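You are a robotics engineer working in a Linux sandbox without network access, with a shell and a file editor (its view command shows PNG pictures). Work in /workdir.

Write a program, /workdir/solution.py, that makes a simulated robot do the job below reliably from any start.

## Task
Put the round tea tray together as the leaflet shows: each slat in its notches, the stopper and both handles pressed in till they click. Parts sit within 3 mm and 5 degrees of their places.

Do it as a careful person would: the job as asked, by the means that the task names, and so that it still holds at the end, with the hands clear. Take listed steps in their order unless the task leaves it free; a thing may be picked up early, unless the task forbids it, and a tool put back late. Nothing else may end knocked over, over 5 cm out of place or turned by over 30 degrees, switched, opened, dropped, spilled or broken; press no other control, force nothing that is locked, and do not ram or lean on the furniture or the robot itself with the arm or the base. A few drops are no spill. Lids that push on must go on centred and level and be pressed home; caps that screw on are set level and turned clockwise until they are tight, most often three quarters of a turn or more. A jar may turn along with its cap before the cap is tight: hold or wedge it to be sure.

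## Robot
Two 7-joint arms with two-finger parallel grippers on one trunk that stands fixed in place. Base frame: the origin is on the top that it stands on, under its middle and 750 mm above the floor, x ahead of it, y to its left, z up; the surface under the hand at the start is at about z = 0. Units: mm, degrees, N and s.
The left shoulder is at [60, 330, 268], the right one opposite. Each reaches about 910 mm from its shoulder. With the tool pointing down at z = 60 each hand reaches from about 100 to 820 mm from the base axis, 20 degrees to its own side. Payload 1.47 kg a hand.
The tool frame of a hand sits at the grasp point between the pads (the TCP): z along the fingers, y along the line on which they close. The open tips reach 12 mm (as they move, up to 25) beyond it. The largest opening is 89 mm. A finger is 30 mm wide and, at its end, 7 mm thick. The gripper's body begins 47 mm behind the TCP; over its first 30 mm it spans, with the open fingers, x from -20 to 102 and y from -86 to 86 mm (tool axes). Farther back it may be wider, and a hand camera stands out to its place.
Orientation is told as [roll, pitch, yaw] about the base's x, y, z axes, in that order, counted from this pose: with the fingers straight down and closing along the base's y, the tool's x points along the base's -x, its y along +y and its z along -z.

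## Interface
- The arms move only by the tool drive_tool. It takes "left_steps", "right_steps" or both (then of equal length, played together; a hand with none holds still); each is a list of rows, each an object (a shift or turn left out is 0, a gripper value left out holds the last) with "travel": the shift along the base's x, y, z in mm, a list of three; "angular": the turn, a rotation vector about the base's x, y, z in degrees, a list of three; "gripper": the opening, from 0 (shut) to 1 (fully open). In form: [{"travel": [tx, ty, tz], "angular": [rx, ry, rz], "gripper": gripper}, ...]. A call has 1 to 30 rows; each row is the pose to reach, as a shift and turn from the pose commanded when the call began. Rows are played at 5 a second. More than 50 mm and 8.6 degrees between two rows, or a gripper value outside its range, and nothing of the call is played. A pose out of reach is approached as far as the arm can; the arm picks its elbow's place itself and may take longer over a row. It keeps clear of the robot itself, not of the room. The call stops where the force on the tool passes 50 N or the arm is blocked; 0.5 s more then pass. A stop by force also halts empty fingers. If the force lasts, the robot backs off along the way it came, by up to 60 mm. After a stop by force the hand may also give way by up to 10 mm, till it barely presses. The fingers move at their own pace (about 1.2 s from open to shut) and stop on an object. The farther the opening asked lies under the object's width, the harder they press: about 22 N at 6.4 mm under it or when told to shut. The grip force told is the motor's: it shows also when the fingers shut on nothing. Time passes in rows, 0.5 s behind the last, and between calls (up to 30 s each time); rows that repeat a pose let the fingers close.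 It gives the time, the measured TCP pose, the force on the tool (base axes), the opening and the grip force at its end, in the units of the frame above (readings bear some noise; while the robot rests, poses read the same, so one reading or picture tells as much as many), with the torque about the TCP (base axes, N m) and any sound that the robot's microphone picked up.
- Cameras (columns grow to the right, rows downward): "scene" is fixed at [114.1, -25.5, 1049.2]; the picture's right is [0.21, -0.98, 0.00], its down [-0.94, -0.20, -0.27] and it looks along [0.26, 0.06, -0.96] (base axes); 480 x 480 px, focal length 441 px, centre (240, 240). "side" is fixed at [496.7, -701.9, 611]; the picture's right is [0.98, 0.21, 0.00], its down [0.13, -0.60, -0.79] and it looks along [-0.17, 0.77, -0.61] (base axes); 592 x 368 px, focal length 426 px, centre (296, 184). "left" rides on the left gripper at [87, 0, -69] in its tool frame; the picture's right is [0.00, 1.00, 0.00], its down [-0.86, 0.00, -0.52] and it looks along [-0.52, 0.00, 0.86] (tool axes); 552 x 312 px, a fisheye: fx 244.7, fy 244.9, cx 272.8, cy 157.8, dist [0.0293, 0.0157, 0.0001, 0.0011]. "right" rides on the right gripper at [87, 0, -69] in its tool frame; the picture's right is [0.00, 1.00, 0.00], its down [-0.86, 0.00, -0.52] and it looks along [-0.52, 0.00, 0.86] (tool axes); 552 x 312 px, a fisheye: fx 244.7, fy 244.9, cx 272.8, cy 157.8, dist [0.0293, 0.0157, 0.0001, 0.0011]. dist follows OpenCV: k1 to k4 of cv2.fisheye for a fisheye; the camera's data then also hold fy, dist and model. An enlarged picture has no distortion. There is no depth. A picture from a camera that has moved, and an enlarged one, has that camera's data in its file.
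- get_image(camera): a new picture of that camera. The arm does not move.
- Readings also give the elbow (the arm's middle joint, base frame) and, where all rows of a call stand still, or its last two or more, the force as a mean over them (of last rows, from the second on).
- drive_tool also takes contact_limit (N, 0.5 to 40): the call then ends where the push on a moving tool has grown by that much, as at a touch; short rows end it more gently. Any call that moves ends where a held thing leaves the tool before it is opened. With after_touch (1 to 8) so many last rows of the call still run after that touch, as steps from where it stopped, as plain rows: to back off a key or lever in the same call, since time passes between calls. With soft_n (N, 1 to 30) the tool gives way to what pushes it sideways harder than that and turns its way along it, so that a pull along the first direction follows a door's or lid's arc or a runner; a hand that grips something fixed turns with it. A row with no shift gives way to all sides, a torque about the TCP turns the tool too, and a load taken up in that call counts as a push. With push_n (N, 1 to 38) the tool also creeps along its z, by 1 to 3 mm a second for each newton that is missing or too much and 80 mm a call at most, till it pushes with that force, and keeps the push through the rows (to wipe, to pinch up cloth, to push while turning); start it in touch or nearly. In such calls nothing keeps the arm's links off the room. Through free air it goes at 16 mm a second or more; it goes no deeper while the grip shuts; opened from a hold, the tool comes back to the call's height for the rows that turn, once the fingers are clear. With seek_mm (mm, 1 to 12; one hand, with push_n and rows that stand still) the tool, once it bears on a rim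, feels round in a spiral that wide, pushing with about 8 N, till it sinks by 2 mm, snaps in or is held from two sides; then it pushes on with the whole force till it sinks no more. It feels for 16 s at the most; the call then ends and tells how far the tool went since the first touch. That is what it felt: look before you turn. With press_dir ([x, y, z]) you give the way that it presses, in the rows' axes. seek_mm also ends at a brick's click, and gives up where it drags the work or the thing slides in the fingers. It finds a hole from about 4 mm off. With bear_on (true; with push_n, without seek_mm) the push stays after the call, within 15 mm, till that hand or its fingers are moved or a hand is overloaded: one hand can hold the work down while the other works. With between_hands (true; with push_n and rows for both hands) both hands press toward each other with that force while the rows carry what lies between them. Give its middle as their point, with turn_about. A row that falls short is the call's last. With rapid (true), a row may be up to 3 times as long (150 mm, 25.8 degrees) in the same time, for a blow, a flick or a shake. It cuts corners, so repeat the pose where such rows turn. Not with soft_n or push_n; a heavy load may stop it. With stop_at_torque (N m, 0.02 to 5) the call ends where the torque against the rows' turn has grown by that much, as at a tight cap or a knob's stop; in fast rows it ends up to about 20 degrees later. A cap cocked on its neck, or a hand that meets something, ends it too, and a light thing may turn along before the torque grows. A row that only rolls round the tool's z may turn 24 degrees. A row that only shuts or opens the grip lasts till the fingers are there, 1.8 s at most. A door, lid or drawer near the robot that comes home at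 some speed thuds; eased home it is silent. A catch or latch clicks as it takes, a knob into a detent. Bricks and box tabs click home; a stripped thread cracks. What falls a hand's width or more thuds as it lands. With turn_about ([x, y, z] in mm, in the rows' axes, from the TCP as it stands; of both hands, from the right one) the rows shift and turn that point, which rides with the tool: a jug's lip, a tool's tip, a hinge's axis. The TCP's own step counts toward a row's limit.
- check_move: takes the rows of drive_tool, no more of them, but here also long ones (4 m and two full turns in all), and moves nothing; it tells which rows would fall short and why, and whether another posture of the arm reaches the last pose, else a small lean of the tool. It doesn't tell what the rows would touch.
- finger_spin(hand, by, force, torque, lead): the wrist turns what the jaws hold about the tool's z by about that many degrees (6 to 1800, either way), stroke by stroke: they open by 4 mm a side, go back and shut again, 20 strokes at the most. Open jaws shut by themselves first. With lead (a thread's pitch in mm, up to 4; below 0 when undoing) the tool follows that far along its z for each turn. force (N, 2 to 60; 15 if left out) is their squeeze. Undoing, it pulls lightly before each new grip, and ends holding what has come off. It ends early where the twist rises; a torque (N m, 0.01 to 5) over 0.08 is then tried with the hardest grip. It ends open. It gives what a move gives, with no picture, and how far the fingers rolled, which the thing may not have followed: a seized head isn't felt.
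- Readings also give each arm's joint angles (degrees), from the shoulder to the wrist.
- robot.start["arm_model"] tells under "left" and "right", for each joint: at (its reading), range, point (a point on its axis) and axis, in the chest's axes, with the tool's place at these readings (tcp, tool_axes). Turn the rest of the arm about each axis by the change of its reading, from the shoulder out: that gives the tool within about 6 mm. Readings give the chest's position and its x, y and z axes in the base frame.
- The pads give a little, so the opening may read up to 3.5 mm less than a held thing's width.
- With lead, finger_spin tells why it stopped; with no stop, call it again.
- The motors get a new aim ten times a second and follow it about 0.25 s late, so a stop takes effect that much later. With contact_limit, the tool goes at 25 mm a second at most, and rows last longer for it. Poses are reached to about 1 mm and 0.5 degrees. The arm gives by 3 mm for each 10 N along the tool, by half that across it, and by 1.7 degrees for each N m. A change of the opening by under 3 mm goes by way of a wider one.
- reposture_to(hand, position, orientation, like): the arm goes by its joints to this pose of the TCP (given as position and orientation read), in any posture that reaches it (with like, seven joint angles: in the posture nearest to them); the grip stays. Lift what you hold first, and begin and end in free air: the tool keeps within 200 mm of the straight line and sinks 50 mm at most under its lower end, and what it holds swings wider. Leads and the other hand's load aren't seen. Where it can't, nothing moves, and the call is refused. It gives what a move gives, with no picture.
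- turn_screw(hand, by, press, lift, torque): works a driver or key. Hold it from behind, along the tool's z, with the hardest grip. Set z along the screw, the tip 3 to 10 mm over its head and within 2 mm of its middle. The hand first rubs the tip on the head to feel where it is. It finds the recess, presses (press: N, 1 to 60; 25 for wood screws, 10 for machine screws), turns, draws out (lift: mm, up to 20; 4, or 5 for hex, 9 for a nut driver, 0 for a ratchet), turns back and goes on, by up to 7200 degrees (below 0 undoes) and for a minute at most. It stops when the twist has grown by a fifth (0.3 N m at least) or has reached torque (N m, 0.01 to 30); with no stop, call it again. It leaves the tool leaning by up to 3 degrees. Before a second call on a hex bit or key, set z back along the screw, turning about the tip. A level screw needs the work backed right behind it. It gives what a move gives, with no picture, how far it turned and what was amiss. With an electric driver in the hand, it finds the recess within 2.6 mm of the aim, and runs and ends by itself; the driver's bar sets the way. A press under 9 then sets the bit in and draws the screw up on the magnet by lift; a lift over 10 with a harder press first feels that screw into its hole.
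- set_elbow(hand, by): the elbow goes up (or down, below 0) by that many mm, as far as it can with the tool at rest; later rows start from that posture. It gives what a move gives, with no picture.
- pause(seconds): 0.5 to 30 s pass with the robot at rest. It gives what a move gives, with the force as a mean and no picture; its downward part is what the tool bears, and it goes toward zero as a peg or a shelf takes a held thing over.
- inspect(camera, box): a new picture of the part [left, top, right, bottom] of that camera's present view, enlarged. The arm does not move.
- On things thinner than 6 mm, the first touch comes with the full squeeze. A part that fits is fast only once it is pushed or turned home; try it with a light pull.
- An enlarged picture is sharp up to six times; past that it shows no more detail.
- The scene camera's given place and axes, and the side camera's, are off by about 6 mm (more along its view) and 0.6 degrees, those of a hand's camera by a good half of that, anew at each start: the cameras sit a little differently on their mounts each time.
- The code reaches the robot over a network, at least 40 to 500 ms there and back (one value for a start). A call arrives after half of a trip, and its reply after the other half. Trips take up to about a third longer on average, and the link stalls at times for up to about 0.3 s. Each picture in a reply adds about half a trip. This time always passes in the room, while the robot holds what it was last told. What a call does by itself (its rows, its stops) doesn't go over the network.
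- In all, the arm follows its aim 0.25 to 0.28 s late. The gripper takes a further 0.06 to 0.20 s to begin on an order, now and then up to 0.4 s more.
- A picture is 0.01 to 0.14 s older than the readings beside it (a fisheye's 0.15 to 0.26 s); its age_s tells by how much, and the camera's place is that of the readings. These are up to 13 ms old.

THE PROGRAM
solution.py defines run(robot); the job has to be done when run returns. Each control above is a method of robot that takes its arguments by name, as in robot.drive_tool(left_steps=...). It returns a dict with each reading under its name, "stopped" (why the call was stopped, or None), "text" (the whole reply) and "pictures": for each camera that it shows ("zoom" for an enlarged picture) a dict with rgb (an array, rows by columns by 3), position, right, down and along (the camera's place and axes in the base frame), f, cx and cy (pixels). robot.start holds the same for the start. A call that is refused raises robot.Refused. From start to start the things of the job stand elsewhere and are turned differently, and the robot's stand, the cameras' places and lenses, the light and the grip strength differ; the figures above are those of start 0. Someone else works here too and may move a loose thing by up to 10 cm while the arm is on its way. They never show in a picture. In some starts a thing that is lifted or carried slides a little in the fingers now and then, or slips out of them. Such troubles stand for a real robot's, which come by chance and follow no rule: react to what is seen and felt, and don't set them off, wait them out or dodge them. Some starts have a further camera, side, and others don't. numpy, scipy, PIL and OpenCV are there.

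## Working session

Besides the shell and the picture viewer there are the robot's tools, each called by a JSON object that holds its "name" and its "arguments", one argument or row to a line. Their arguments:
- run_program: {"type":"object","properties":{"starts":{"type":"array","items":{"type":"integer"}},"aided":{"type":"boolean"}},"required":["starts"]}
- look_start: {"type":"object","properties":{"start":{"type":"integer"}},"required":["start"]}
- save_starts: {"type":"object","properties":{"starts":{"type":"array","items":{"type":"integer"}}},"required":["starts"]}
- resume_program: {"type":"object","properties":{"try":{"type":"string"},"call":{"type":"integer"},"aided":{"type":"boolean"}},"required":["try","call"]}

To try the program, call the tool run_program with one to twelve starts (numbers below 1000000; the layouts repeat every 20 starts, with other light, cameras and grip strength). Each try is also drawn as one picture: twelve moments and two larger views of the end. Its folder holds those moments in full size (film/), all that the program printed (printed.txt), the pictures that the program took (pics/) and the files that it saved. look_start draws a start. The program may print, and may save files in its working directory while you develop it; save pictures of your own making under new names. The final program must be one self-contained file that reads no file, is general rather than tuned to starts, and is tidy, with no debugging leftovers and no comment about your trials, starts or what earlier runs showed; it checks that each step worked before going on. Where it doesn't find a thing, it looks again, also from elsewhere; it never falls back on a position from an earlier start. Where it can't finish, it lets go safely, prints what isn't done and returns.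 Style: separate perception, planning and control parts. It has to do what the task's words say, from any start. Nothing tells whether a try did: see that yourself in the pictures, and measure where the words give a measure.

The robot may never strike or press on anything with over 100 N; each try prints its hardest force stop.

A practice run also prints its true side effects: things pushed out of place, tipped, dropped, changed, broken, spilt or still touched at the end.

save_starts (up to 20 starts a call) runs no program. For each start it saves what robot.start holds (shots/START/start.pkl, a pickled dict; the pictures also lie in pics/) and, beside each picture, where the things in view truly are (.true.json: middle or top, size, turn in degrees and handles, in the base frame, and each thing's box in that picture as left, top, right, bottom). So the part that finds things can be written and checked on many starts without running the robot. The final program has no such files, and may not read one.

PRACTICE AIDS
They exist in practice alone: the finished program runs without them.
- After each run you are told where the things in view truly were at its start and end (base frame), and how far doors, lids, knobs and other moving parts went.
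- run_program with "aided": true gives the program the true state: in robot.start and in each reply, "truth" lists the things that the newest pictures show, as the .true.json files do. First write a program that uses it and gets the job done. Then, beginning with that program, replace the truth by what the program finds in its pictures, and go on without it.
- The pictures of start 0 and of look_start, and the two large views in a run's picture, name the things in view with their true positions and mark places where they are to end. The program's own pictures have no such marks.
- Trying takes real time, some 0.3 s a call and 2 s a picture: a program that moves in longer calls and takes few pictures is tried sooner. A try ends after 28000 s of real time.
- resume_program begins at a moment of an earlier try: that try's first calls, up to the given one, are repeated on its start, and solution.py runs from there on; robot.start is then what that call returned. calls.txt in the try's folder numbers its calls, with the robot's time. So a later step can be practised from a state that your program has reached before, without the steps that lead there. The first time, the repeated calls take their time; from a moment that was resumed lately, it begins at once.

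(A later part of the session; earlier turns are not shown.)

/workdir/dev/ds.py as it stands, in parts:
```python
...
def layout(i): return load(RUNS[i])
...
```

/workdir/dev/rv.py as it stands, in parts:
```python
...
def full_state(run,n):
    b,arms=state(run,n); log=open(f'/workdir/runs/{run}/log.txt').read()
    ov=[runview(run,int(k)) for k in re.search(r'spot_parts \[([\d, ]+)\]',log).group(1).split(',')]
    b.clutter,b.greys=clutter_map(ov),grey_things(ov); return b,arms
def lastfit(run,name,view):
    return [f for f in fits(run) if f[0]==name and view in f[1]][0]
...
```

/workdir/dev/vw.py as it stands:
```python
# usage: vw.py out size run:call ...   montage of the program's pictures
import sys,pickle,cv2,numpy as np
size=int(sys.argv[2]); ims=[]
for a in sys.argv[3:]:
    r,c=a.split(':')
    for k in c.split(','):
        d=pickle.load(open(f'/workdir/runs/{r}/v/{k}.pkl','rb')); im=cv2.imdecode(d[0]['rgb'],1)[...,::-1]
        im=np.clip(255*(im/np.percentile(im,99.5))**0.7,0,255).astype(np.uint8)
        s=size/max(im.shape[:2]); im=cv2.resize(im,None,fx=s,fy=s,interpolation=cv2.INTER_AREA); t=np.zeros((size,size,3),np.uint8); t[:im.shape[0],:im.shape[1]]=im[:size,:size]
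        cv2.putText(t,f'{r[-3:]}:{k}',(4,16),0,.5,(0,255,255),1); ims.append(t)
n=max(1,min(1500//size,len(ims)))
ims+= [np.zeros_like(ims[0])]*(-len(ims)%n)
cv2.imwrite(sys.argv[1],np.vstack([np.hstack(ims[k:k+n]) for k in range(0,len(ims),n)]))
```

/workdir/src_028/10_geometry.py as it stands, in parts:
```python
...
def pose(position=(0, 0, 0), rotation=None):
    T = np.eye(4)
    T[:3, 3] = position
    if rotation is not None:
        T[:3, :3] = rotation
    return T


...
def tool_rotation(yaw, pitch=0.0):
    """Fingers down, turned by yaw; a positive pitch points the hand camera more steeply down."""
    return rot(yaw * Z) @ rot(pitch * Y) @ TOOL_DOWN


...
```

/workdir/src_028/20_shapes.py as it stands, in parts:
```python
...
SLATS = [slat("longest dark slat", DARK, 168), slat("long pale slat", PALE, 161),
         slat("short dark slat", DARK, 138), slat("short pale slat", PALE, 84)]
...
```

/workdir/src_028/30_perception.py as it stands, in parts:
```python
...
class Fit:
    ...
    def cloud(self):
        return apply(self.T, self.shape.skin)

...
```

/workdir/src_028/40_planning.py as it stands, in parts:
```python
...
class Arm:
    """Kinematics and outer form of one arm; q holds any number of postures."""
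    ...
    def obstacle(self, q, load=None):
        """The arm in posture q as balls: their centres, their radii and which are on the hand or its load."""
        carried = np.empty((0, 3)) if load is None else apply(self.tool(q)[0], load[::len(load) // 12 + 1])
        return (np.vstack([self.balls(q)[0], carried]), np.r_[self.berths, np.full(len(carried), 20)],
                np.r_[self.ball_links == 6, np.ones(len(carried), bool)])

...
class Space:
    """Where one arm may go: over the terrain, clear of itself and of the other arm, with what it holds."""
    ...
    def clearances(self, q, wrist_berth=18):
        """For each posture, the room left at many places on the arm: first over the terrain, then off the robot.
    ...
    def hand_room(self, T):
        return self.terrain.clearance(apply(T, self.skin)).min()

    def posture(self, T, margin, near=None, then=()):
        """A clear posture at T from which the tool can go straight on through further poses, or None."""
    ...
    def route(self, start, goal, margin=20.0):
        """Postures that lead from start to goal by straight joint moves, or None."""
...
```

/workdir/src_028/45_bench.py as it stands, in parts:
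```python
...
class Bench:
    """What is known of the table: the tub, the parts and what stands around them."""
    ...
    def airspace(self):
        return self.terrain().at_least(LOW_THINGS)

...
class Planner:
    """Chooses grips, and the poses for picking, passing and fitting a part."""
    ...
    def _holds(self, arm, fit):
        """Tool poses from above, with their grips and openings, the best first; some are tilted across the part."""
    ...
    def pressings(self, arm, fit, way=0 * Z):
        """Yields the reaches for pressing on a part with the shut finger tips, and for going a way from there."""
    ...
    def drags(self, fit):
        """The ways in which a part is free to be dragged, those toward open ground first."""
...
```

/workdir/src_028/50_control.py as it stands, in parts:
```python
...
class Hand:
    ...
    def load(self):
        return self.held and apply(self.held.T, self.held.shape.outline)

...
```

```bash
cd /workdir/dev && cat ds.py | head -30; cat > t_start.py <<'E'
from rv import *
np.set_printoptions(precision=0,suppress=True,linewidth=200)
for i,ql0,ql,qr in ((1,[75,67,-116,112,59,103,134],[72,62,-119,102,54,109,136],[36,-9,5,109,1,80,-140]),(11,[69,61,-112,108,56,99,133],[66,57,-115,99,52,105,135],[27,-1,5,101,0,80,-147])):
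    S=layout(i)[2]; arms=[Arm(s,S) for s in('right','left')]; b=Bench(arms,[np.array(qr),np.array(ql0)])
    print(i,S['left_joint angles'],b.side)
    a=arms[1]; sp=Space(a,b.airspace(),89,None,arms[0].obstacle(np.array([0,-45,0,136,0,89,0.])))
    ql=np.array(ql,float)
    n=len(sp.skin); m=a.link_balls.sum()*len(sp.AROUND); no=(a.ball_links>=4).sum(); nb=len(a.radii)
    def parts(q):
        c=sp.clearances(q); return np.array([c[:,:n].min(1),c[:,n:n+m].min(1),c[:,n+m:n+m+no].min(1),c[:,n+m+no:n+m+no+nb].min(1),c[:,n+m+no+nb:].min(1)]).T
    print(parts(ql))
    for ahead,outward,up in ((250, 0, 70), (270, 90, 130), (150, 220, 90), (300, 30, 260), (60, 280, 120)):
        T=pose(a.shoulder+(ahead,outward,up),tool_rotation(180)); q=sp.posture(T,5)
        print(ahead,q, q is not None and parts(q))
        if q is not None:
            r=sp.route(ql,q); print('  route',r)
            print(parts(np.linspace(ql,q,13)).T)
E
python t_start.py
```

```text
import pickle,glob,cv2,numpy as np
def load(run):
    L,T,S=pickle.load(open(f'/workdir/runs/{run}/log.pkl','rb'))
    for e in L: e['pic']['rgb']=cv2.imdecode(e['pic']['rgb'],1)
    return L,T,S
def show(rgb,gamma=.6): return (255*(rgb[...,::-1]/255.)**gamma).astype('u1').copy()
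def grid(ims,cols,size=None,out='/workdir/pics/m.png'):
    if size: ims=[cv2.resize(i,(size,int(size*i.shape[0]/i.shape[1])),interpolation=cv2.INTER_AREA) for i in ims]
    ims=[i if i.ndim==3 else cv2.cvtColor(i,cv2.COLOR_GRAY2BGR) for i in ims]
    H=max(i.shape[0] for i in ims)+2; W=max(i.shape[1] for i in ims)+2
    ims=[cv2.copyMakeBorder(i,0,H-i.shape[0],0,W-i.shape[1],0) for i in ims]; ims+=[ims[0]*0]*(-len(ims)%cols)
    cv2.imwrite(out,np.vstack([np.hstack(ims[i:i+cols]) for i in range(0,len(ims),cols)]))
RUNS={int(r.split('start')[1]):r.split('/')[-1] for r in sorted(glob.glob('/workdir/runs/00[678]_start*'))}
def layout(i): return load(RUNS[i])
PARTS=('slat','bearer','handle','stopper')
def parts(T): return [t for t in T if t['name'].endswith(PARTS)]
np.set_printoptions(precision=2,suppress=True,linewidth=200)
1 [30.5, -33.9, -15.4, 129.9, -8.7, 83.2, -161.4] 475
[[ 13.  80.  41.  37. 249.]]
250 [  0. -45.   0. 136.   0.  89.   0.] [[ 46.  21.  45. 165. 394.]]
  route None
[[  13.  -46.  -67. -102. -122. -126. -114.  -90.  -57.  -30.  -10.   15.   46.]
 [  80.   20.  -37.  -70.  -84.  -90.  -89.  -82.  -70.  -53.  -33.  -12.   21.]
 [  41.   42.   42.   43.   44.   44.   45.   45.   45.   45.   45.   45.   45.]
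 [  37.   70.  101.  131.  160.  181.  176.  172.  169.  166.  165.  164.  165.]
 [ 249.  296.  345.  392.  410.  414.  409.  405.  401.  398.  396.  394.  394.]]
270 None False
150 None False
300 [ -6. -20.   0.  86.   0. 115.  -6.] [[ 29.  12.  34. 166. 394.]]
  route None
[[  13.  -40.  -80. -140. -160. -153. -129.  -83.  -39.  -28.   -7.    8.   29.]
 [  80.    6.  -28.  -51.  -61.  -62.  -72.  -77.  -77.  -70.  -55.  -28.   12.]
 [  41.   40.   40.   39.   39.   38.   38.   37.   37.   36.   35.   35.   34.]
 [  37.   70.  100.  129.  154.  173.  174.  170.  167.  165.  164.  164.  166.]
 [ 249.  289.  331.  372.  399.  408.  407.  402.  399.  396.  395.  394.  394.]]
60 None False
11 [45.2, -25.5, -32.0, 126.4, -13.6, 76.0, -160.9] 475
[[ 12.  50.  40.  66. 281.]]
250 [  0. -45.   0. 136.   0.  89.   0.] [[ 46.  20.  45. 165. 394.]]
  route None
[[  12.  -46.  -67.  -93. -110. -112.  -99.  -75.  -44.  -22.   -4.   19.   46.]
 [  50.  -18.  -67.  -95. -104. -104. -101.  -91.  -77.  -58.  -34.  -11.   20.]
 [  40.   41.   42.   42.   43.   44.   44.   45.   45.   45.   45.   45.   45.]
 [  66.   95.  123.  149.  174.  179.  175.  171.  168.  166.  165.  164.  165.]
 [ 281.  327.  372.  402.  413.  411.  407.  403.  400.  397.  395.  394.  394.]]
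270 None False
150 None False
300 [ -6. -20.   0.  86.   0. 115.  -6.] [[ 29.  12.  34. 166. 394.]]
  route None
[[  12.  -33. -110. -135. -143. -137. -111.  -70.  -49.  -34.  -10.    6.   29.]
 [  50.    7.  -28.  -50.  -67.  -80.  -87.  -89.  -85.  -75.  -57.  -29.   12.]
 [  40.   39.   39.   38.   38.   38.   37.   37.   36.   36.   35.   35.   34.]
 [  66.   95.  122.  146.  168.  176.  173.  169.  167.  165.  164.  165.  166.]
 [ 281.  320.  359.  392.  405.  408.  405.  401.  398.  396.  394.  394.  394.]]
60 None False
```

{"name": "save_starts", "arguments": {
  "starts": [900,901,902,903,904,905,906,907,908,909,910,911,912,913,914,915,916,917,918,919]
}}

```text
shots/900: start.pkl, pics/000_scene.true.json, pics/000_right.true.json, pics/000_left.true.json, pics/000_side.true.json
shots/901: start.pkl, pics/000_scene.true.json, pics/000_right.true.json, pics/000_left.true.json, pics/000_side.true.json
shots/902: start.pkl, pics/000_scene.true.json, pics/000_right.true.json, pics/000_left.true.json, pics/000_side.true.json
shots/903: start.pkl, pics/000_scene.true.json, pics/000_right.true.json, pics/000_left.true.json, pics/000_side.true.json
shots/904: start.pkl, pics/000_scene.true.json, pics/000_right.true.json, pics/000_left.true.json, pics/000_side.true.json
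shots/905: start.pkl, pics/000_scene.true.json, pics/000_right.true.json, pics/000_left.true.json, pics/000_side.true.json
shots/906: start.pkl, pics/000_scene.true.json, pics/000_right.true.json, pics/000_left.true.json, pics/000_side.true.json
shots/907: start.pkl, pics/000_scene.true.json, pics/000_right.true.json, pics/000_left.true.json, pics/000_side.true.json
shots/908: start.pkl, pics/000_scene.true.json, pics/000_right.true.json, pics/000_left.true.json, pics/000_side.true.json
shots/909: start.pkl, pics/000_scene.true.json, pics/000_right.true.json, pics/000_left.true.json, pics/000_side.true.json
shots/910: start.pkl, pics/000_scene.true.json, pics/000_right.true.json, pics/000_left.true.json, pics/000_side.true.json
shots/911: start.pkl, pics/000_scene.true.json, pics/000_right.true.json, pics/000_left.true.json, pics/000_side.true.json
shots/912: start.pkl, pics/000_scene.true.json, pics/000_right.true.json, pics/000_left.true.json, pics/000_side.true.json
shots/913: start.pkl, pics/000_scene.true.json, pics/000_right.true.json, pics/000_left.true.json, pics/000_side.true.json
shots/914: start.pkl, pics/000_scene.true.json, pics/000_right.true.json, pics/000_left.true.json, pics/000_side.true.json
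shots/915: start.pkl, pics/000_scene.true.json, pics/000_right.true.json, pics/000_left.true.json, pics/000_side.true.json
shots/916: start.pkl, pics/000_scene.true.json, pics/000_right.true.json, pics/000_left.true.json, pics/000_side.true.json
shots/917: start.pkl, pics/000_scene.true.json, pics/000_right.true.json, pics/000_left.true.json, pics/000_side.true.json
shots/918: start.pkl, pics/000_scene.true.json, pics/000_right.true.json, pics/000_left.true.json, pics/000_side.true.json
shots/919: start.pkl, pics/000_scene.true.json, pics/000_right.true.json, pics/000_left.true.json, pics/000_side.true.json
```

{"name": "save_starts", "arguments": {
  "starts": [920,921,922,923,924,925,926,927,928,929,930,931,932,933,934,935,936,937,938,939]
}}

```text
shots/920: start.pkl, pics/000_scene.true.json, pics/000_right.true.json, pics/000_left.true.json, pics/000_side.true.json
shots/921: start.pkl, pics/000_scene.true.json, pics/000_right.true.json, pics/000_left.true.json, pics/000_side.true.json
shots/922: start.pkl, pics/000_scene.true.json, pics/000_right.true.json, pics/000_left.true.json, pics/000_side.true.json
shots/923: start.pkl, pics/000_scene.true.json, pics/000_right.true.json, pics/000_left.true.json, pics/000_side.true.json
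shots/924: start.pkl, pics/000_scene.true.json, pics/000_right.true.json, pics/000_left.true.json, pics/000_side.true.json
shots/925: start.pkl, pics/000_scene.true.json, pics/000_right.true.json, pics/000_left.true.json, pics/000_side.true.json
shots/926: start.pkl, pics/000_scene.true.json, pics/000_right.true.json, pics/000_left.true.json, pics/000_side.true.json
shots/927: start.pkl, pics/000_scene.true.json, pics/000_right.true.json, pics/000_left.true.json, pics/000_side.true.json
shots/928: start.pkl, pics/000_scene.true.json, pics/000_right.true.json, pics/000_left.true.json, pics/000_side.true.json
shots/929: start.pkl, pics/000_scene.true.json, pics/000_right.true.json, pics/000_left.true.json, pics/000_side.true.json
shots/930: start.pkl, pics/000_scene.true.json, pics/000_right.true.json, pics/000_left.true.json, pics/000_side.true.json
shots/931: start.pkl, pics/000_scene.true.json, pics/000_right.true.json, pics/000_left.true.json, pics/000_side.true.json
shots/932: start.pkl, pics/000_scene.true.json, pics/000_right.true.json, pics/000_left.true.json, pics/000_side.true.json
shots/933: start.pkl, pics/000_scene.true.json, pics/000_right.true.json, pics/000_left.true.json, pics/000_side.true.json
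shots/934: start.pkl, pics/000_scene.true.json, pics/000_right.true.json, pics/000_left.true.json, pics/000_side.true.json
shots/935: start.pkl, pics/000_scene.true.json, pics/000_right.true.json, pics/000_left.true.json, pics/000_side.true.json
shots/936: start.pkl, pics/000_scene.true.json, pics/000_right.true.json, pics/000_left.true.json, pics/000_side.true.json
shots/937: start.pkl, pics/000_scene.true.json, pics/000_right.true.json, pics/000_left.true.json, pics/000_side.true.json
shots/938: start.pkl, pics/000_scene.true.json, pics/000_right.true.json, pics/000_left.true.json, pics/000_side.true.json
shots/939: start.pkl, pics/000_scene.true.json, pics/000_right.true.json, pics/000_left.true.json, pics/000_side.true.json
```

{"name": "save_starts", "arguments": {
  "starts": [940,941,942,943,944,945,946,947,948,949,950,951,952,953,954,955,956,957,958,959]
}}

```text
shots/940: start.pkl, pics/000_scene.true.json, pics/000_right.true.json, pics/000_left.true.json, pics/000_side.true.json
shots/941: start.pkl, pics/000_scene.true.json, pics/000_right.true.json, pics/000_left.true.json, pics/000_side.true.json
shots/942: start.pkl, pics/000_scene.true.json, pics/000_right.true.json, pics/000_left.true.json, pics/000_side.true.json
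shots/943: start.pkl, pics/000_scene.true.json, pics/000_right.true.json, pics/000_left.true.json, pics/000_side.true.json
shots/944: start.pkl, pics/000_scene.true.json, pics/000_right.true.json, pics/000_left.true.json, pics/000_side.true.json
shots/945: start.pkl, pics/000_scene.true.json, pics/000_right.true.json, pics/000_left.true.json, pics/000_side.true.json
shots/946: start.pkl, pics/000_scene.true.json, pics/000_right.true.json, pics/000_left.true.json, pics/000_side.true.json
shots/947: start.pkl, pics/000_scene.true.json, pics/000_right.true.json, pics/000_left.true.json, pics/000_side.true.json
shots/948: start.pkl, pics/000_scene.true.json, pics/000_right.true.json, pics/000_left.true.json, pics/000_side.true.json
shots/949: start.pkl, pics/000_scene.true.json, pics/000_right.true.json, pics/000_left.true.json, pics/000_side.true.json
shots/950: start.pkl, pics/000_scene.true.json, pics/000_right.true.json, pics/000_left.true.json, pics/000_side.true.json
shots/951: start.pkl, pics/000_scene.true.json, pics/000_right.true.json, pics/000_left.true.json, pics/000_side.true.json
shots/952: start.pkl, pics/000_scene.true.json, pics/000_right.true.json, pics/000_left.true.json, pics/000_side.true.json
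shots/953: start.pkl, pics/000_scene.true.json, pics/000_right.true.json, pics/000_left.true.json, pics/000_side.true.json
shots/954: start.pkl, pics/000_scene.true.json, pics/000_right.true.json, pics/000_left.true.json, pics/000_side.true.json
shots/955: start.pkl, pics/000_scene.true.json, pics/000_right.true.json, pics/000_left.true.json, pics/000_side.true.json
shots/956: start.pkl, pics/000_scene.true.json, pics/000_right.true.json, pics/000_left.true.json, pics/000_side.true.json
shots/957: start.pkl, pics/000_scene.true.json, pics/000_right.true.json, pics/000_left.true.json, pics/000_side.true.json
shots/958: start.pkl, pics/000_scene.true.json, pics/000_right.true.json, pics/000_left.true.json, pics/000_side.true.json
shots/959: start.pkl, pics/000_scene.true.json, pics/000_right.true.json, pics/000_left.true.json, pics/000_side.true.json
```

```bash
cd /workdir/dev && cat > t_start.py <<'E'
from rv import *
np.set_printoptions(precision=0,suppress=True,linewidth=200)
for i in range(900,960):
    S=pickle.load(open(f'/workdir/shots/{i}/start.pkl','rb'))
    print(i,np.array(S['right_position']),np.array(S['right_joint angles']),'|',np.array(S['left_position']),np.array(S['left_joint angles']),np.array(S['left_orientation']))
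E
python t_start.py
```

```text
900 [ 451. -105.  250.] [  30.   -4.   -0.  118.    0.   66. -150.] | [440. 362. 252.] [-58. -27.  46. 130.  21.  70. 157.] [0. 0. 0.]
901 [ 449. -113.  264.] [  31.   -6.   -2.  117.   -0.   68. -151.] | [406. 328. 280.] [-46. -34.  37. 132.  20.  76. 161.] [0. 0. 0.]
902 [461. -40. 340.] [  28.    3.    8.   95.   -0.   82. -144.] | [435. 428. 294.] [-38. -19.  21. 124.   7.  74. 159.] [0. 0. 0.]
903 [388. -55. 355.] [  36.  -10.    3.  106.    1.   83. -140.] | [439. 437. 311.] [-51. -20.  30. 120.  10.  77. 155.] [0. 0. 0.]
904 [ 375. -112.  332.] [  48.  -19.  -11.  118.   -4.   80. -142.] | [391. 248. 294.] [  36.  -28.  -17.  132.   -8.   76. -158.] [0. 0. 0.]
905 [552. -12. 271.] [  12.   24.   28.   81.  -11.   78. -140.] | [393. 362. 349.] [-52. -35.  33. 122.  18.  88. 155.] [0. 0. 0.]
906 [388.  50. 353.] [  45.    5.    4.   90.   -0.   84. -130.] | [355. 356. 342.] [-35. -39.  20. 129.  13.  88. 160.] [0. 0. 0.]
907 [385.  71. 317.] [  46.    7.    5.   94.   -1.   79. -129.] | [369. 551. 357.] [-53. -19.  14. 115.   5.  84. 140.] [0. 0. 0.]
908 [513.  -1. 282.] [  17.   18.   23.   87.   -7.   77. -140.] | [441. 446. 253.] [-64. -20.  42. 128.  14.  68. 151.] [0. 0. 0.]
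909 [ 437. -152.  278.] [  83.  -20.  -51.  120.  -16.   73. -141.] | [425. 184. 307.] [  39.  -17.  -15.  121.   -5.   76. -154.] [0. 0. 0.]
910 [457. -75. 273.] [  31.   -1.    2.  111.    0.   70. -147.] | [333. 205. 352.] [  43.  -35.  -12.  127.   -7.   88. -147.] [0. 0. 0.]
911 [380. -95. 328.] [  48.  -16.  -10.  117.   -3.   79. -141.] | [391. 247. 325.] [  32.  -28.  -14.  126.   -6.   81. -159.] [0. 0. 0.]
912 [ 434. -330.  286.] [  82.  -52.  -57.  124.  -42.   91. -142.] | [417. 477. 286.] [-64. -23.  36. 125.  14.  74. 146.] [0. 0. 0.]
913 [380. -96. 346.] [  48.  -16.  -10.  114.   -3.   82. -141.] | [400. 331. 263.] [-45. -35.  37. 136.  21.  74. 160.] [0. 0. 0.]
914 [460. -47. 248.] [  25.    3.   11.  110.   -1.   67. -144.] | [478. 415. 268.] [-50. -12.  36. 121.   8.  69. 162.] [0. 0. 0.]
915 [380. -95. 328.] [  48.  -16.  -10.  117.   -3.   79. -141.] | [462. 294. 255.] [-67. -32.  60. 125.  29.  74. 160.] [0. 0. 0.]
916 [461. -44. 253.] [  27.    3.    9.  109.   -1.   68. -144.] | [419. 390. 295.] [-36. -24.  22. 128.   9.  75. 162.] [0. 0. 0.]
917 [456. -81. 272.] [  27.   -2.    5.  112.    0.   70. -148.] | [402. 335. 352.] [-50. -35.  35. 121.  19.  89. 159.] [0. 0. 0.]
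918 [380. -96. 327.] [  48.  -16.  -10.  117.   -3.   79. -141.] | [397. 237. 287.] [  23.  -25.   -6.  131.   -3.   74. -162.] [0. 0. 0.]
919 [ 446. -123.  253.] [  40.   -7.  -11.  120.   -2.   66. -151.] | [378. 267. 298.] [  34.  -32.  -18.  134.  -10.   78. -159.] [0. 0. 0.]
920 [493. -48. 261.] [   7.    9.   28.  102.   -4.   70. -144.] | [426. 361. 264.] [-54. -29.  41. 131.  20.  73. 157.] [0. 0. 0.]
921 [389. -44. 301.] [  36.   -8.    5.  114.    1.   74. -140.] | [372. 275. 338.] [  36.  -34.  -19.  128.  -10.   85. -159.] [0. 0. 0.]
922 [460. -49. 350.] [  29.    2.    6.   94.   -0.   84. -145.] | [422. 326. 248.] [-56. -34.  47. 134.  25.  72. 158.] [0. 0. 0.]
923 [390. -37. 299.] [  38.   -7.    3.  113.    0.   74. -139.] | [360. 291. 345.] [-50. -47.  36. 127.  25.  94. 158.] [0. 0. 0.]
924 [385. -72. 307.] [  41.  -12.   -2.  117.   -0.   75. -141.] | [386. 255. 284.] [  30.  -29.  -14.  134.   -7.   74. -160.] [0. 0. 0.]
925 [463. -10. 278.] [  26.    7.   14.  100.   -2.   73. -140.] | [447. 372. 260.] [-51. -22.  39. 128.  14.  70. 161.] [0. 0. 0.]
926 [390.  33. 275.] [  43.    3.    5.  106.   -0.   71. -132.] | [424. 469. 304.] [-54. -20.  28. 122.  10.  76. 150.] [0. 0. 0.]
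927 [458.  69. 262.] [  41.   17.    4.   89.   -1.   73. -134.] | [397. 503. 288.] [-68. -24.  34. 126.  14.  75. 140.] [0. 0. 0.]
928 [462.  24. 357.] [  34.   12.    8.   80.   -2.   87. -137.] | [384. 416. 304.] [-36. -30.  17. 131.   9.  78. 157.] [0. 0. 0.]
929 [ 378. -103.  331.] [  49.  -18.  -11.  118.   -3.   80. -141.] | [408. 218. 293.] [  24.  -22.   -5.  128.   -2.   74. -160.] [0. 0. 0.]
930 [458. -67. 271.] [  28.    0.    5.  110.    0.   70. -146.] | [387. 254. 351.] [  32.  -28.  -14.  123.   -6.   85. -160.] [0. 0. 0.]
931 [ 490. -115.  269.] [  22.    1.    5.  109.   -0.   70. -153.] | [419. 328. 261.] [-48. -31.  40. 133.  21.  73. 162.] [0. 0. 0.]
932 [ 550. -330.  284.] [ 102.  -24.  -89.  104.  -25.   78. -161.] | [264. 380. 284.] [-54. -63.  24. 148.  21.  93. 138.] [0. 0. 0.]
933 [386. -65. 305.] [  37.  -11.    2.  116.    0.   75. -141.] | [434. 311. 270.] [-57. -33.  49. 129.  25.  76. 161.] [0. 0. 0.]
934 [463.  -9. 338.] [  28.    7.   12.   90.   -2.   83. -140.] | [406. 388. 292.] [-38. -27.  23. 130.  11.  76. 160.] [0. 0. 0.]
935 [386. -67. 323.] [  38.  -12.    1.  114.    0.   78. -141.] | [426. 371. 288.] [-29. -23.  19. 128.   8.  74. 167.] [0. 0. 0.]
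936 [454. -88. 277.] [  27.   -3.    4.  112.    0.   71. -149.] | [415. 336. 267.] [-54. -34.  43. 132.  23.  75. 157.] [0. 0. 0.]
937 [456. -79. 260.] [  27.   -1.    6.  113.    0.   68. -148.] | [502. 348. 297.] [  71.   65. -117.  108.   57.  106.  133.] [ 0.  0. -0.]
938 [385. -72. 305.] [  41.  -12.   -2.  117.   -0.   75. -141.] | [398. 236. 335.] [  22.  -25.   -5.  123.   -2.   82. -162.] [0. 0. 0.]
939 [381. -88. 335.] [  46.  -15.   -8.  115.   -2.   80. -141.] | [465. 384. 317.] [-56. -19.  41. 116.  13.  78. 161.] [0. 0. 0.]
940 [383. -83. 315.] [  45.  -14.   -7.  117.   -2.   77. -141.] | [476. 401. 300.] [-56. -15.  41. 117.  10.  75. 162.] [0. 0. 0.]
941 [382. -85. 323.] [  46.  -15.   -7.  116.   -2.   78. -141.] | [360. 291. 322.] [  32.  -37.  -18.  132.  -10.   83. -161.] [0. 0. 0.]
942 [524.   8. 258.] [  19.   21.   21.   87.   -8.   74. -139.] | [425. 431. 276.] [-63. -26.  40. 128.  17.  74. 149.] [0. 0. 0.]
943 [462. -21. 253.] [  24.    6.   14.  105.   -2.   68. -141.] | [381. 263. 288.] [  38.  -32.  -21.  134.  -11.   76. -157.] [0. 0. 0.]
944 [ 377. -107.  319.] [  49.  -18.  -11.  120.   -4.   78. -142.] | [507. 387. 267.] [-22.  -5.  15. 116.   1.  69. 172.] [0. 0. 0.]
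945 [462. -20. 287.] [  29.    6.    9.  100.   -1.   74. -142.] | [456. 417. 282.] [-37. -15.  22. 123.   6.  72. 162.] [0. 0. 0.]
946 [463.  -4. 277.] [  29.    8.   10.   99.   -2.   73. -140.] | [434. 475. 314.] [-43. -16.  19. 118.   5.  77. 154.] [0. 0. 0.]
947 [463.   6. 262.] [  31.    9.   10.  100.   -2.   71. -139.] | [333. 418. 354.] [-42. -39.  16. 128.  10.  90. 150.] [0. 0. 0.]
948 [492.  17. 308.] [  26.   16.   16.   85.   -4.   80. -138.] | [381. 349. 321.] [-36. -35.  24. 130.  14.  83. 162.] [0. 0. 0.]
949 [ 365. -142.  326.] [  61.  -26.  -24.  124.  -10.   81. -138.] | [422. 190. 261.] [  38.  -18.  -15.  129.   -5.   68. -155.] [0. 0. 0.]
950 [460. -50. 350.] [  30.    2.    5.   94.   -0.   84. -145.] | [352. 300. 344.] [-49. -48.  34. 128.  24.  94. 157.] [0. 0. 0.]
951 [382. -87. 309.] [  45.  -15.   -7.  119.   -2.   76. -141.] | [384. 327. 350.] [-51. -39.  35. 124.  21.  90. 158.] [0. 0. 0.]
952 [ 550. -330.  179.] [ -71.   67.  100.  112.  -65.   90. -137.] | [280. 427. 347.] [-52. -50.  16. 135.  12.  94. 139.] [0. 0. 0.]
953 [390. -39. 308.] [  37.   -8.    4.  112.    0.   76. -139.] | [443. 298. 349.] [-100.  -69.   51.  110.   53.  116.  134.] [ 0. -0. -0.]
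954 [462.  14. 248.] [  28.   11.   13.  100.   -3.   69. -138.] | [437. 452. 335.] [-51. -18.  28. 116.   9.  81. 154.] [0. 0. 0.]
955 [387. -60. 333.] [  38.  -11.    1.  111.    0.   80. -141.] | [386. 256. 322.] [  19.  -28.   -5.  128.   -2.   80. -165.] [0. 0. 0.]
956 [388. -53. 294.] [  36.  -10.    4.  116.    1.   73. -140.] | [431. 404. 342.] [-53. -24.  33. 118.  13.  83. 156.] [0. 0. 0.]
957 [ 376. -107.  318.] [  53.  -19.  -15.  120.   -5.   78. -140.] | [486. 375. 322.] [  71.   61. -119.  107.   52.  105.  131.] [ 0.  0. -0.]
958 [382. -85. 293.] [  44.  -14.   -6.  121.   -2.   73. -141.] | [419. 287. 250.] [-56. -38.  51. 133.  30.  75. 160.] [-0.  0.  0.]
959 [391. -30. 303.] [  39.   -6.    3.  112.    0.   75. -138.] | [364. 285. 321.] [  30.  -35.  -16.  132.   -9.   83. -162.] [0. 0. 0.]
```

```bash
cd /workdir && cat lg.sh f.sh; grep -n "SETBACK\|== fill" runs/028_start612/log.txt | cut -c1-150 | head -60
```

```text
#!/bin/bash
# usage: lg.sh run from-line to-line
sed -n "${2:-1},${3:-\$}p" /workdir/runs/$1/log.txt | grep -v "^ *Q \|repos.*g [0-9.]* *$\|inspe" | sed -E 's/array\(\[\], dtype=float64\), //; s/array//g; s/\{.contact_limit.: ([0-9]+)\}/lim\1/; s/ +/ /g; s/(0\.[0-9]{2})[0-9]+/\1/; s/, \x27\x27\)/)/; s/ drive / /; s/ t=[0-9]+//; s/\[ /[/g; s/ \]/]/g; s/ ,/,/g; s/ \[real.*//; s/ g [0-9.]+//; s/measure_/m_/; s/ [0-9.]+s$//; s/\(\[/[/; s/\]\)\)/])/' | cut -c1-190
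#!/bin/bash
# usage: f.sh run pattern nth count  : condensed log from the nth match of pattern
n=$(grep -n "$2" /workdir/runs/$1/log.txt | sed -n "${3:-1}p" | cut -d: -f1)
/workdir/lg.sh $1 $n 99999 | grep -v "^== \(find\|recov\|exam\|pick\|confirm\|line_up\)\|SETBACK \(pick\|line_up\)\|fit in grasp \[[0-9]*\]" | sed -E 's/ from \[.*//' | head -${4:-40}
108:== fill stopper[ 0.  0. 15.] [real 148 cpu 11]
172:== fill bearer[ 0.  26.3 22. ] [real 242 cpu 13]
220:== fill bearer[  0.  -26.3  22. ] [real 311 cpu 15]
250:   SETBACK pass_over Dropped it slipped out of the fingers
251:   SETBACK line_up Dropped it slipped out of the fingers
323:   SETBACK grasp Dropped it slipped out of the fingers
324:   SETBACK pick Dropped it slipped out of the fingers
431:== fill longest dark slat[ 0.  0. 35.] [real 609 cpu 34]
483:== fill long pale slat[23.  0. 35.] [real 670 cpu 36]
533:== fill long pale slat[-23.   0.  35.] [real 732 cpu 37]
560:   SETBACK grasp Dropped it slipped out of the fingers
561:   SETBACK pick Dropped it slipped out of the fingers
632:   SETBACK grasp Dropped it slipped out of the fingers
633:   SETBACK pick Dropped it slipped out of the fingers
762:== fill short dark slat[46.  0. 35.] [real 992 cpu 55]
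838:== fill short dark slat[-46.   0.  35.] [real 1083 cpu 58]
969:== fill short pale slat[69.  0. 35.] [real 1247 cpu 65]
1001:   SETBACK grasp Setback the fingers did not close on it as they should
1002:   SETBACK pick Setback the fingers did not close on it as they should
1072:   SETBACK pick Setback it lay too close to something to be gripped
1091:   SETBACK pick Setback it lay too close to something to be gripped
1112:   SETBACK pick Setback it lay too close to something to be gripped
1131:   SETBACK pick Setback it lay too close to something to be gripped
1152:   SETBACK pick Setback it lay too close to something to be gripped
1173:   SETBACK pick Setback it lay too close to something to be gripped
1194:   SETBACK pick Setback it lay too close to something to be gripped
1215:   SETBACK pick Setback it lay too close to something to be gripped
1232:   SETBACK pick Setback it lay too close to something to be gripped
1253:   SETBACK pick Setback it lay too close to something to be gripped
1274:   SETBACK pick Setback it lay too close to something to be gripped
```

```bash
cd /workdir && ./lg.sh 028_start612 969 1135
```

```text
== fill short pale slat[69. 0. 35.]
== find_part
 m_part [499, 501] None
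 m_part [504, 507] short pale slat [509.9 232.2 10.2] yaw 163.7 pitch -1.2 roll 0.6 s 0.74 l 418
== pick short pale slat[509.9 232.2 10.2] short pale slat[69. 0. 35.]
 #508 l (2, 0.25) -> [512.6, 233.7, 116.1] F [0.1, -0.6, 0.1] o 23.3 
 #510 check l (4, [-1.9, -10.7, -57.4]) -> [512.9, 246.9, 91.6] F [0.0, 0.0, -0.6] o 23.3 {'every row is in reach': ''}
== grasp left T [510.5 236.3 34.6] yaw 163.7 pitch -1.2 roll -169.4 grip (13, 0.0, [0., 0., 24.7]) short pale slat[509.9 232.2 10.2]
 fit in grasp [511] short pale slat [508.7 231.5 9.1] yaw 163.1 pitch -0.1 roll 0.3 s 0.67 l 414 from [509.9 232.2 10.2] yaw 163.7 pitch -1.2 roll 0.6
 fit in grasp [504, 507, 511] short pale slat [509.5 231.8 8.6] yaw 163.3 pitch -0.0 roll -0.1 s 0.71 l 409 from [509.9 232.2 10.2] yaw 163.7 pitch -1.2 roll 0.6
 #512 l (6, [-1.8, -8.5, -45.4]) lim5 -> [510.9, 238.3, 46.0] F [-0.7, -0.4, -0.2] o 23.3 
 #513 l (11, [-0.4, -2.6, -13.8]) lim3 -> [511.2, 236.0, 32.6] F [0.8, 0.3, 0.4] o 23.3 
 #514 l (2, 0.0) -> [511.1, 236.0, 32.5] F [-0.7, 0.2, 0.5] o 0.2 
 SETBACK grasp Setback the fingers did not close on it as they should
 SETBACK pick Setback the fingers did not close on it as they should
== recover
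 #515 l (2, 0.04) -> [511.1, 236.0, 32.5] F [0.3, -0.2, -0.6] o 4.0 
 #516 l (9, [1.9, 10.9, 59.]) lim8 -> [512.2, 246.5, 91.6] F [-0.2, -0.6, -0.8] o 4.0 
 #517 l (2, [0., 0., 1.]) lim8 -> [512.0, 246.3, 92.2] F [0.1, 0.5, -0.1] o 4.0 
== find_part
 m_part [519, 522] None
== find_tub right
 m_tub [526, 528, 531] [251.7 50.7 -0.2] yaw 0.8 pitch 0.0 roll 0.0 s 0.76 l 553
 m_tub [526, 528, 531] [251.7 50.7 -0.2] yaw 0.8 pitch 0.0 roll 0.0 s 0.76 l 553
== survey
 spot_parts [533, 535, 537, 540, 542, 544] short pale slat [517.4 184.2 9.7] yaw 171.4 pitch 0.9 roll 0.3 s 0.85 l 446
 spot_parts [533, 535, 537, 540, 542, 544] short pale slat [443.1 370.7 9.5] yaw 177.9 pitch 0.0 roll 0.9 s 0.66 l 367
 spot_parts [533, 535, 537, 540, 542, 544] handle [149.6 -312.7 16.] yaw 142.0 pitch 0.3 roll 1.6 s 0.73 l 162
 spot_parts [533, 535, 537, 540, 542, 544] handle [350.3 -198.8 8.6] yaw 15.2 pitch -12.3 roll 90.6 s 0.63 l 253
 m_part [546, 549] short pale slat [518.5 185. 9.] yaw 171.4 pitch 0.0 roll 0.4 s 0.80 l 392
== pick short pale slat[518.5 185. 9.] short pale slat[69. 0. 35.]
== drag short pale slat[518.5 185. 9.]
== slide short pale slat[518.5 185. 9.]
 SETBACK pick Setback it lay too close to something to be gripped
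== recover
== find_part
 m_part [552, 556] short pale slat [518.2 185.1 9.1] yaw 171.7 pitch -0.3 roll 0.0 s 0.77 l 401
== pick short pale slat[518.2 185.1 9.1] short pale slat[69. 0. 35.]
== drag short pale slat[518.2 185.1 9.1]
== slide short pale slat[518.2 185.1 9.1]
 SETBACK pick Setback it lay too close to something to be gripped
== recover
== find_part
 m_part [560, 564] short pale slat [518.5 185.1 9.6] yaw 171.7 pitch -0.4 roll 0.1 s 0.81 l 399
== pick short pale slat[518.5 185.1 9.6] short pale slat[69. 0. 35.]
== drag short pale slat[518.5 185.1 9.6]
== slide short pale slat[518.5 185.1 9.6]
 SETBACK pick Setback it lay too close to something to be gripped
== recover
== find_part
 m_part [568, 571] short pale slat [518.2 184.8 8.8] yaw 171.9 pitch -1.0 roll -0.4 s 0.79 l 401
== pick short pale slat[518.2 184.8 8.8] short pale slat[69. 0. 35.]
== drag short pale slat[518.2 184.8 8.8]
== slide short pale slat[518.2 184.8 8.8]
 SETBACK pick Setback it lay too close to something to be gripped
== recover
== find_part
```

```bash
cd /workdir && ls runs/028_start612/state_* && python dev/vw.py /tmp/a.png 450 028_start612:504,511,519,546,549,542
```

```text
runs/028_start612/state_121.pkl
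runs/028_start612/state_223.pkl
runs/028_start612/state_249.pkl
runs/028_start612/state_274.pkl
runs/028_start612/state_391.pkl
runs/028_start612/state_430.pkl
runs/028_start612/state_497.pkl
runs/028_start612/state_64.pkl
runs/028_start612/state_97.pkl
```

View /tmp/a.png

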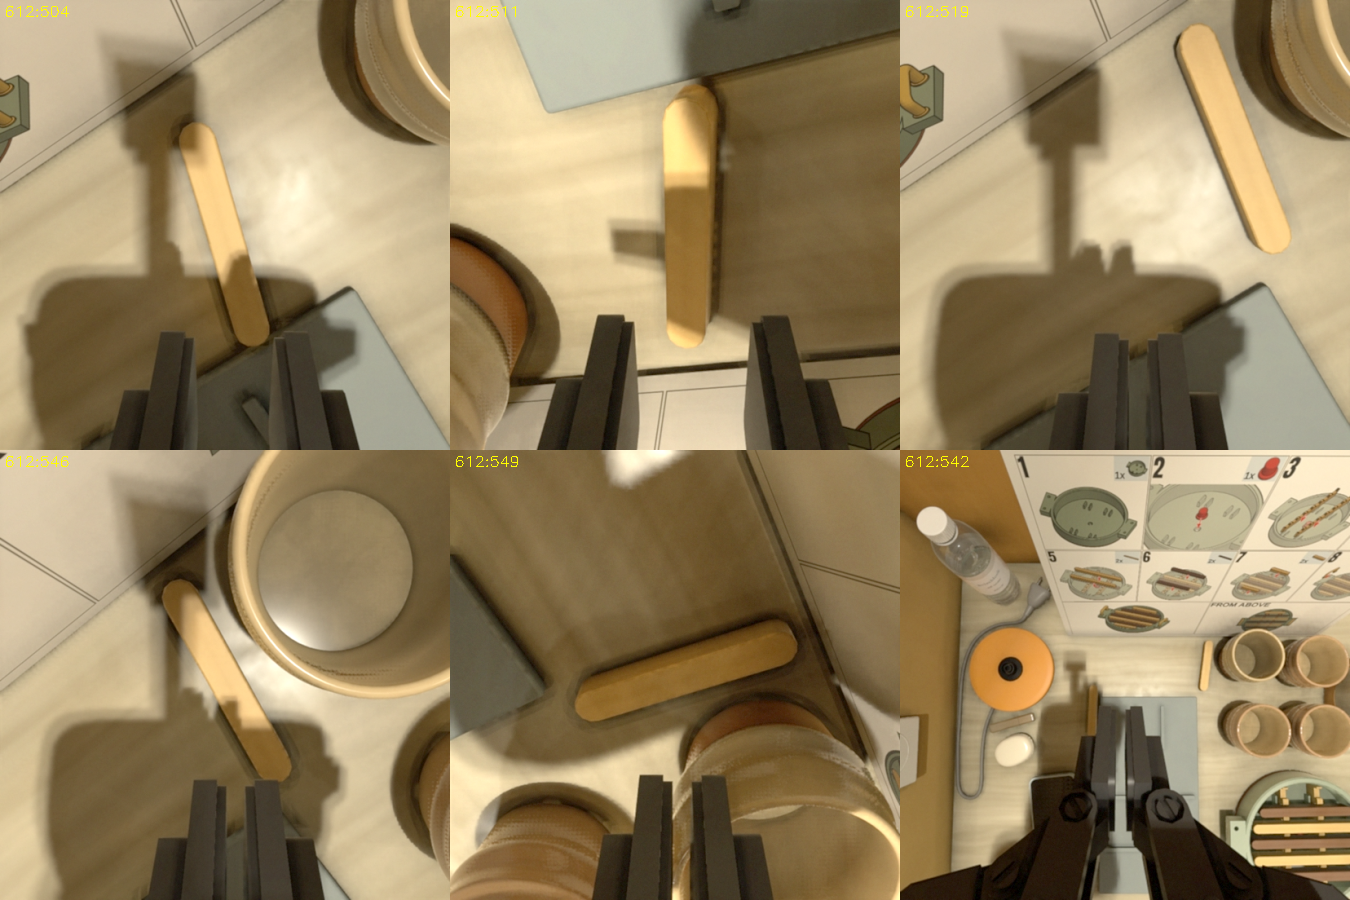

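```bash
cd /workdir/dev && cat > t1.py <<'E'
from rv import *
b,arms=full_state('028_start612',497)
f=Fit(lastfit('028_start612','measure_part',546)[3],SLATS[3],.8)
b.loose=[x for x in b.loose if x.shape is not SLATS[3]]+[f]
P=Planner(b,f)
def hmap(ter,c,r=110,sc=4,top=150):
    x,y=(np.array(c)-ter.CORNER).astype(int); h=ter.heights[x-r:x+r,y-r:y+r][::-1,::-1]
    im=cv2.applyColorMap(np.clip(h/top*255,0,255).astype('u1'),cv2.COLORMAP_JET); im=cv2.resize(im,None,fx=sc,fy=sc,interpolation=0)
    return im,lambda p:(int((r-(p[1]-c[1]))*sc),int((r-(p[0]-c[0]))*sc))
im,to=hmap(P.ground,f.T[:2,3])
for p in f.cloud[::20]: cv2.circle(im,to(p),1,(255,255,255),-1)
for p in b.tall: cv2.circle(im,to(p),1,(0,0,0),-1)
cv2.imwrite('/tmp/a.png',im)
print(P.drags(f))
for a in arms: print(len(list(P.pressings(a,f))))
for T,g,o in P._holds(arms[1],f):
    r=Space(arms[1],P.ground,o).hand_room(T)
    if r>-30: print(g.width,g.T[:3,3],T[:3,2],o,r)
E
python t1.py | head -30; cd ..; grep -n "SETBACK\|== fill" runs/028_start603/log.txt | cut -c1-150 | head -12
```

```text
[array([ 2.68, 17.8 , -0.  ])]
0
0
104:== fill stopper[ 0.  0. 15.] [real 145 cpu 10]
168:== fill bearer[ 0.  26.3 22. ] [real 251 cpu 12]
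216:== fill bearer[  0.  -26.3  22. ] [real 319 cpu 14]
264:== fill longest dark slat[ 0.  0. 35.] [real 390 cpu 15]
329:== fill long pale slat[23.  0. 35.] [real 477 cpu 17]
357:   SETBACK line_up Dropped it slipped out of the fingers
466:== fill long pale slat[-23.   0.  35.] [real 654 cpu 24]
485:   SETBACK pick Setback it lay too close to something to be gripped
505:   SETBACK pick Setback it lay too close to something to be gripped
525:   SETBACK pick Setback it lay too close to something to be gripped
545:   SETBACK pick Setback it lay too close to something to be gripped
565:   SETBACK pick Setback it lay too close to something to be gripped
```

View /tmp/a.png

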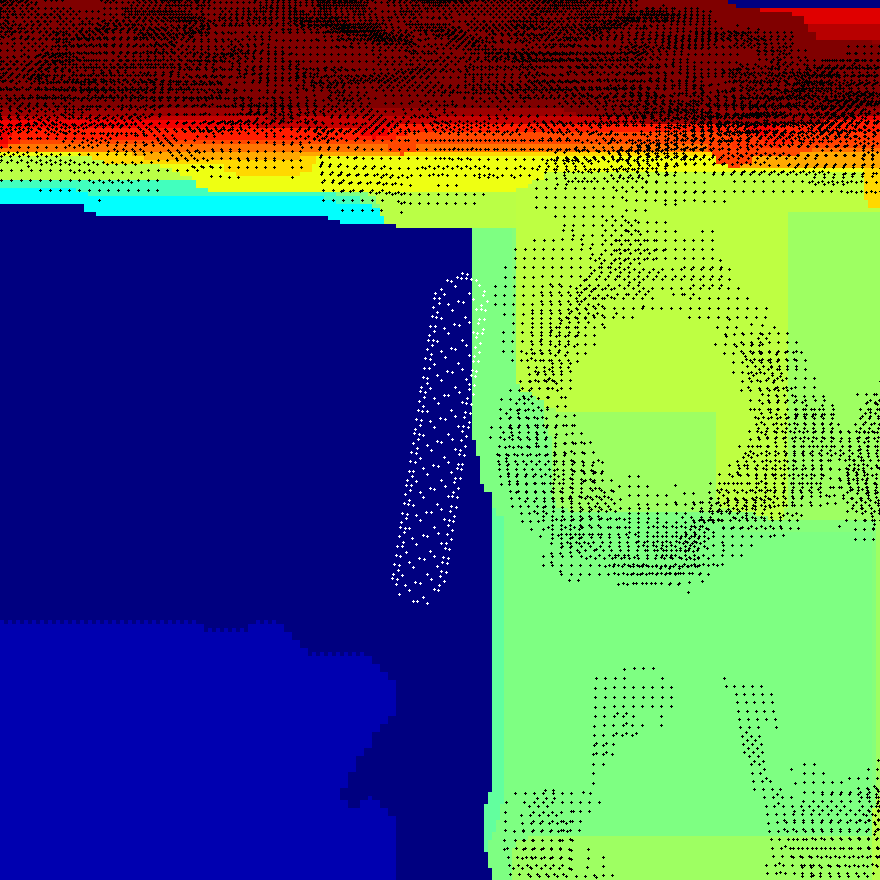

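```bash
cd /workdir && ./lg.sh 028_start603 329 372; echo ...; ./lg.sh 028_start603 466 530; ls runs/028_start603/state*
```

```text
== fill long pale slat[23. 0. 35.]
== find_part
 m_part [179, 181] long pale slat [267.1 171.5 20.7] yaw -0.1 pitch -0.2 roll -1.2 s 0.86 l 574
== pick long pale slat[267.1 171.5 20.7] long pale slat[23. 0. 35.]
 #182 l (2, 0.24) -> [263.6, 154.2, 154.3] F [-0.1, 0.1, 0.0] o 22.3 
 #184 check l (3, [-0.1, -0.9, -45.]) -> [266.8, 173.2, 90.1] F [0.1, 0.9, 0.9] o 22.3 {'every row is in reach': ''}
== grasp left T [267.2 172. 45.4] yaw -0.1 pitch -0.2 roll 178.8 grip (13, 0.0, [0., 0., 24.7]) long pale slat[267.1 171.5 20.7]
 fit in grasp [185] long pale slat [267.4 171.6 20.6] yaw -0.2 pitch 0.4 roll -1.2 s 0.89 l 504 from [267.1 171.5 20.7] yaw -0.1 pitch -0.2 roll -1.2
 fit in grasp [179, 181, 185] long pale slat [267.2 171.6 20.3] yaw -0.2 pitch -0.0 roll -0.9 s 0.87 l 551 from [267.1 171.5 20.7] yaw -0.1 pitch -0.2 roll -1.2
 #186 l (5, [-0.1, -0.5, -31.4]) lim5 -> [267.0, 174.3, 59.4] F [-0.7, 0.4, 0.6] o 22.3 
 #187 l (11, [-0., -0.3, -14.]) lim3 -> [267.1, 173.0, 45.8] F [-0.3, 0.3, 0.1] o 22.3 
 #188 l (2, 0.0) -> [267.2, 172.9, 46.0] F [0.0, 0.0, 0.5] o 12.7 
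 #189 l (8, [0., 0., 9.]) lim8 -> [267.1, 172.0, 53.9] F [0.2, -0.3, -0.4] o 12.7 
 #190 l (7, [0., 0., 41.7]) lim8 -> [267.0, 173.1, 96.9] F [-0.5, -0.1, -1.0] o 11.8 
== line_up left long pale slat[23. 0. 35.]
 #191 repos l -> [267.0, 171.0, 96.9] F [-0.5, -0.4, -1.3] o 0.0 stopped : the held thing left the tool {'stopped (left hand)': 'the held thing left the tool; the commanded pose is now the m
 TEXT stopped (left hand): the held thing left the tool; the commanded pose is now the measured one
 #192 l (2, 0.0) -> [267.0, 171.1, 97.0] F [-0.4, -0.3, -0.1] o 0.0 
 SETBACK line_up Dropped it slipped out of the fingers
== recover
== find_part
== find_tub right
 m_tub [195, 197, 199] [251.8 -0.4 -0.1] yaw -0.0 pitch 0.0 roll -0.0 s 0.80 l 670
...
== fill long pale slat[-23. 0. 35.]
== find_part
 m_part [247, 249] long pale slat [266.8 177.3 20.3] yaw -0.2 pitch 0.1 roll 88.2 s 0.89 l 590
== pick long pale slat[266.8 177.3 20.3] long pale slat[-23. 0. 35.]
== drag long pale slat[266.8 177.3 20.3]
== slide long pale slat[266.8 177.3 20.3]
 #250 l (2, 0.0) -> [263.7, 159.9, 154.0] F [-0.1, 0.3, -0.4] o 0.1 
 #252 l (5, [0., -0., -27.]) lim3 -> [266.9, 178.4, 61.7] F [0.4, 0.3, 0.9] o 0.1 
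 #253 l (14, [0., 0., -15.]) lim3 -> [267.2, 176.5, 50.3] F [0.0, -0.5, 0.3] o 0.1 row 11 : TOUCH 
 #254 l (12, [-0.1, -18., -0.]) {'push_n': 4} -> [266.8, 159.0, 44.8] F [0.5, 0.1, 0.0] o 0.1 
 #255 l (5, [0., 0., 50.]) -> [265.9, 158.5, 92.7] F [0.5, 0.9, -1.0] o 0.1 
 SETBACK pick Setback it lay too close to something to be gripped
== recover
== find_part
 m_part [257, 259] long pale slat [266.5 177.4 20.4] yaw -0.2 pitch 0.3 roll 88.4 s 0.90 l 602
== pick long pale slat[266.5 177.4 20.4] long pale slat[-23. 0. 35.]
== drag long pale slat[266.5 177.4 20.4]
== slide long pale slat[266.5 177.4 20.4]
 #260 l (2, 0.0) -> [264.1, 150.6, 156.1] F [0.3, 0.1, -0.7] o 0.1 
 #262 l (5, [0., -0., -26.9]) lim3 -> [267.0, 178.0, 61.3] F [-0.5, 0.0, 0.7] o 0.1 
 #263 l (14, [0., 0., -15.]) lim3 -> [266.6, 177.8, 50.3] F [0.2, 0.3, 0.0] o 0.1 row 12 : TOUCH 
 #264 l (12, [-0.1, -18., -0.]) {'push_n': 4} -> [266.2, 159.4, 45.9] F [0.3, -0.7, 0.9] o 0.1 
 #265 l (5, [0., 0., 50.]) -> [264.8, 160.5, 96.2] F [0.3, 0.3, 0.2] o 0.1 
 SETBACK pick Setback it lay too close to something to be gripped
== recover
== find_part
 m_part [267, 269] long pale slat [266.9 177.6 20.5] yaw -0.1 pitch 0.1 roll 88.0 s 0.91 l 602
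== pick long pale slat[266.9 177.6 20.5] long pale slat[-23. 0. 35.]
== drag long pale slat[266.9 177.6 20.5]
== slide long pale slat[266.9 177.6 20.5]
 #270 l (2, 0.0) -> [263.8, 150.4, 156.1] F [0.7, 0.2, -0.5] o 0.1 
 #272 l (5, [0., -0., -26.8]) lim3 -> [266.8, 178.6, 61.8] F [0.1, 0.5, 0.1] o 0.1 
 #273 l (14, [0., 0., -15.]) lim3 -> [266.4, 178.0, 50.4] F [-0.4, -0.2, 0.2] o 0.1 row 11 : TOUCH 
 #274 l (12, [-0., -18., -0.]) {'push_n': 4} -> [266.1, 160.2, 47.6] F [0.5, -0.4, -0.6] o 0.1 
 #275 l (5, [0., 0., 50.]) -> [266.9, 159.5, 96.7] F [1.3, -1.0, -0.1] o 0.1 
 SETBACK pick Setback it lay too close to something to be gripped
== recover
== find_part
runs/028_start603/state_120.pkl
runs/028_start603/state_144.pkl
runs/028_start603/state_177.pkl
runs/028_start603/state_245.pkl
runs/028_start603/state_62.pkl
runs/028_start603/state_96.pkl
```

```bash
cd /workdir && python dev/vw.py /tmp/a.png 450 028_start603:179,185,247,249,257,259
```

```text
(no output)
```

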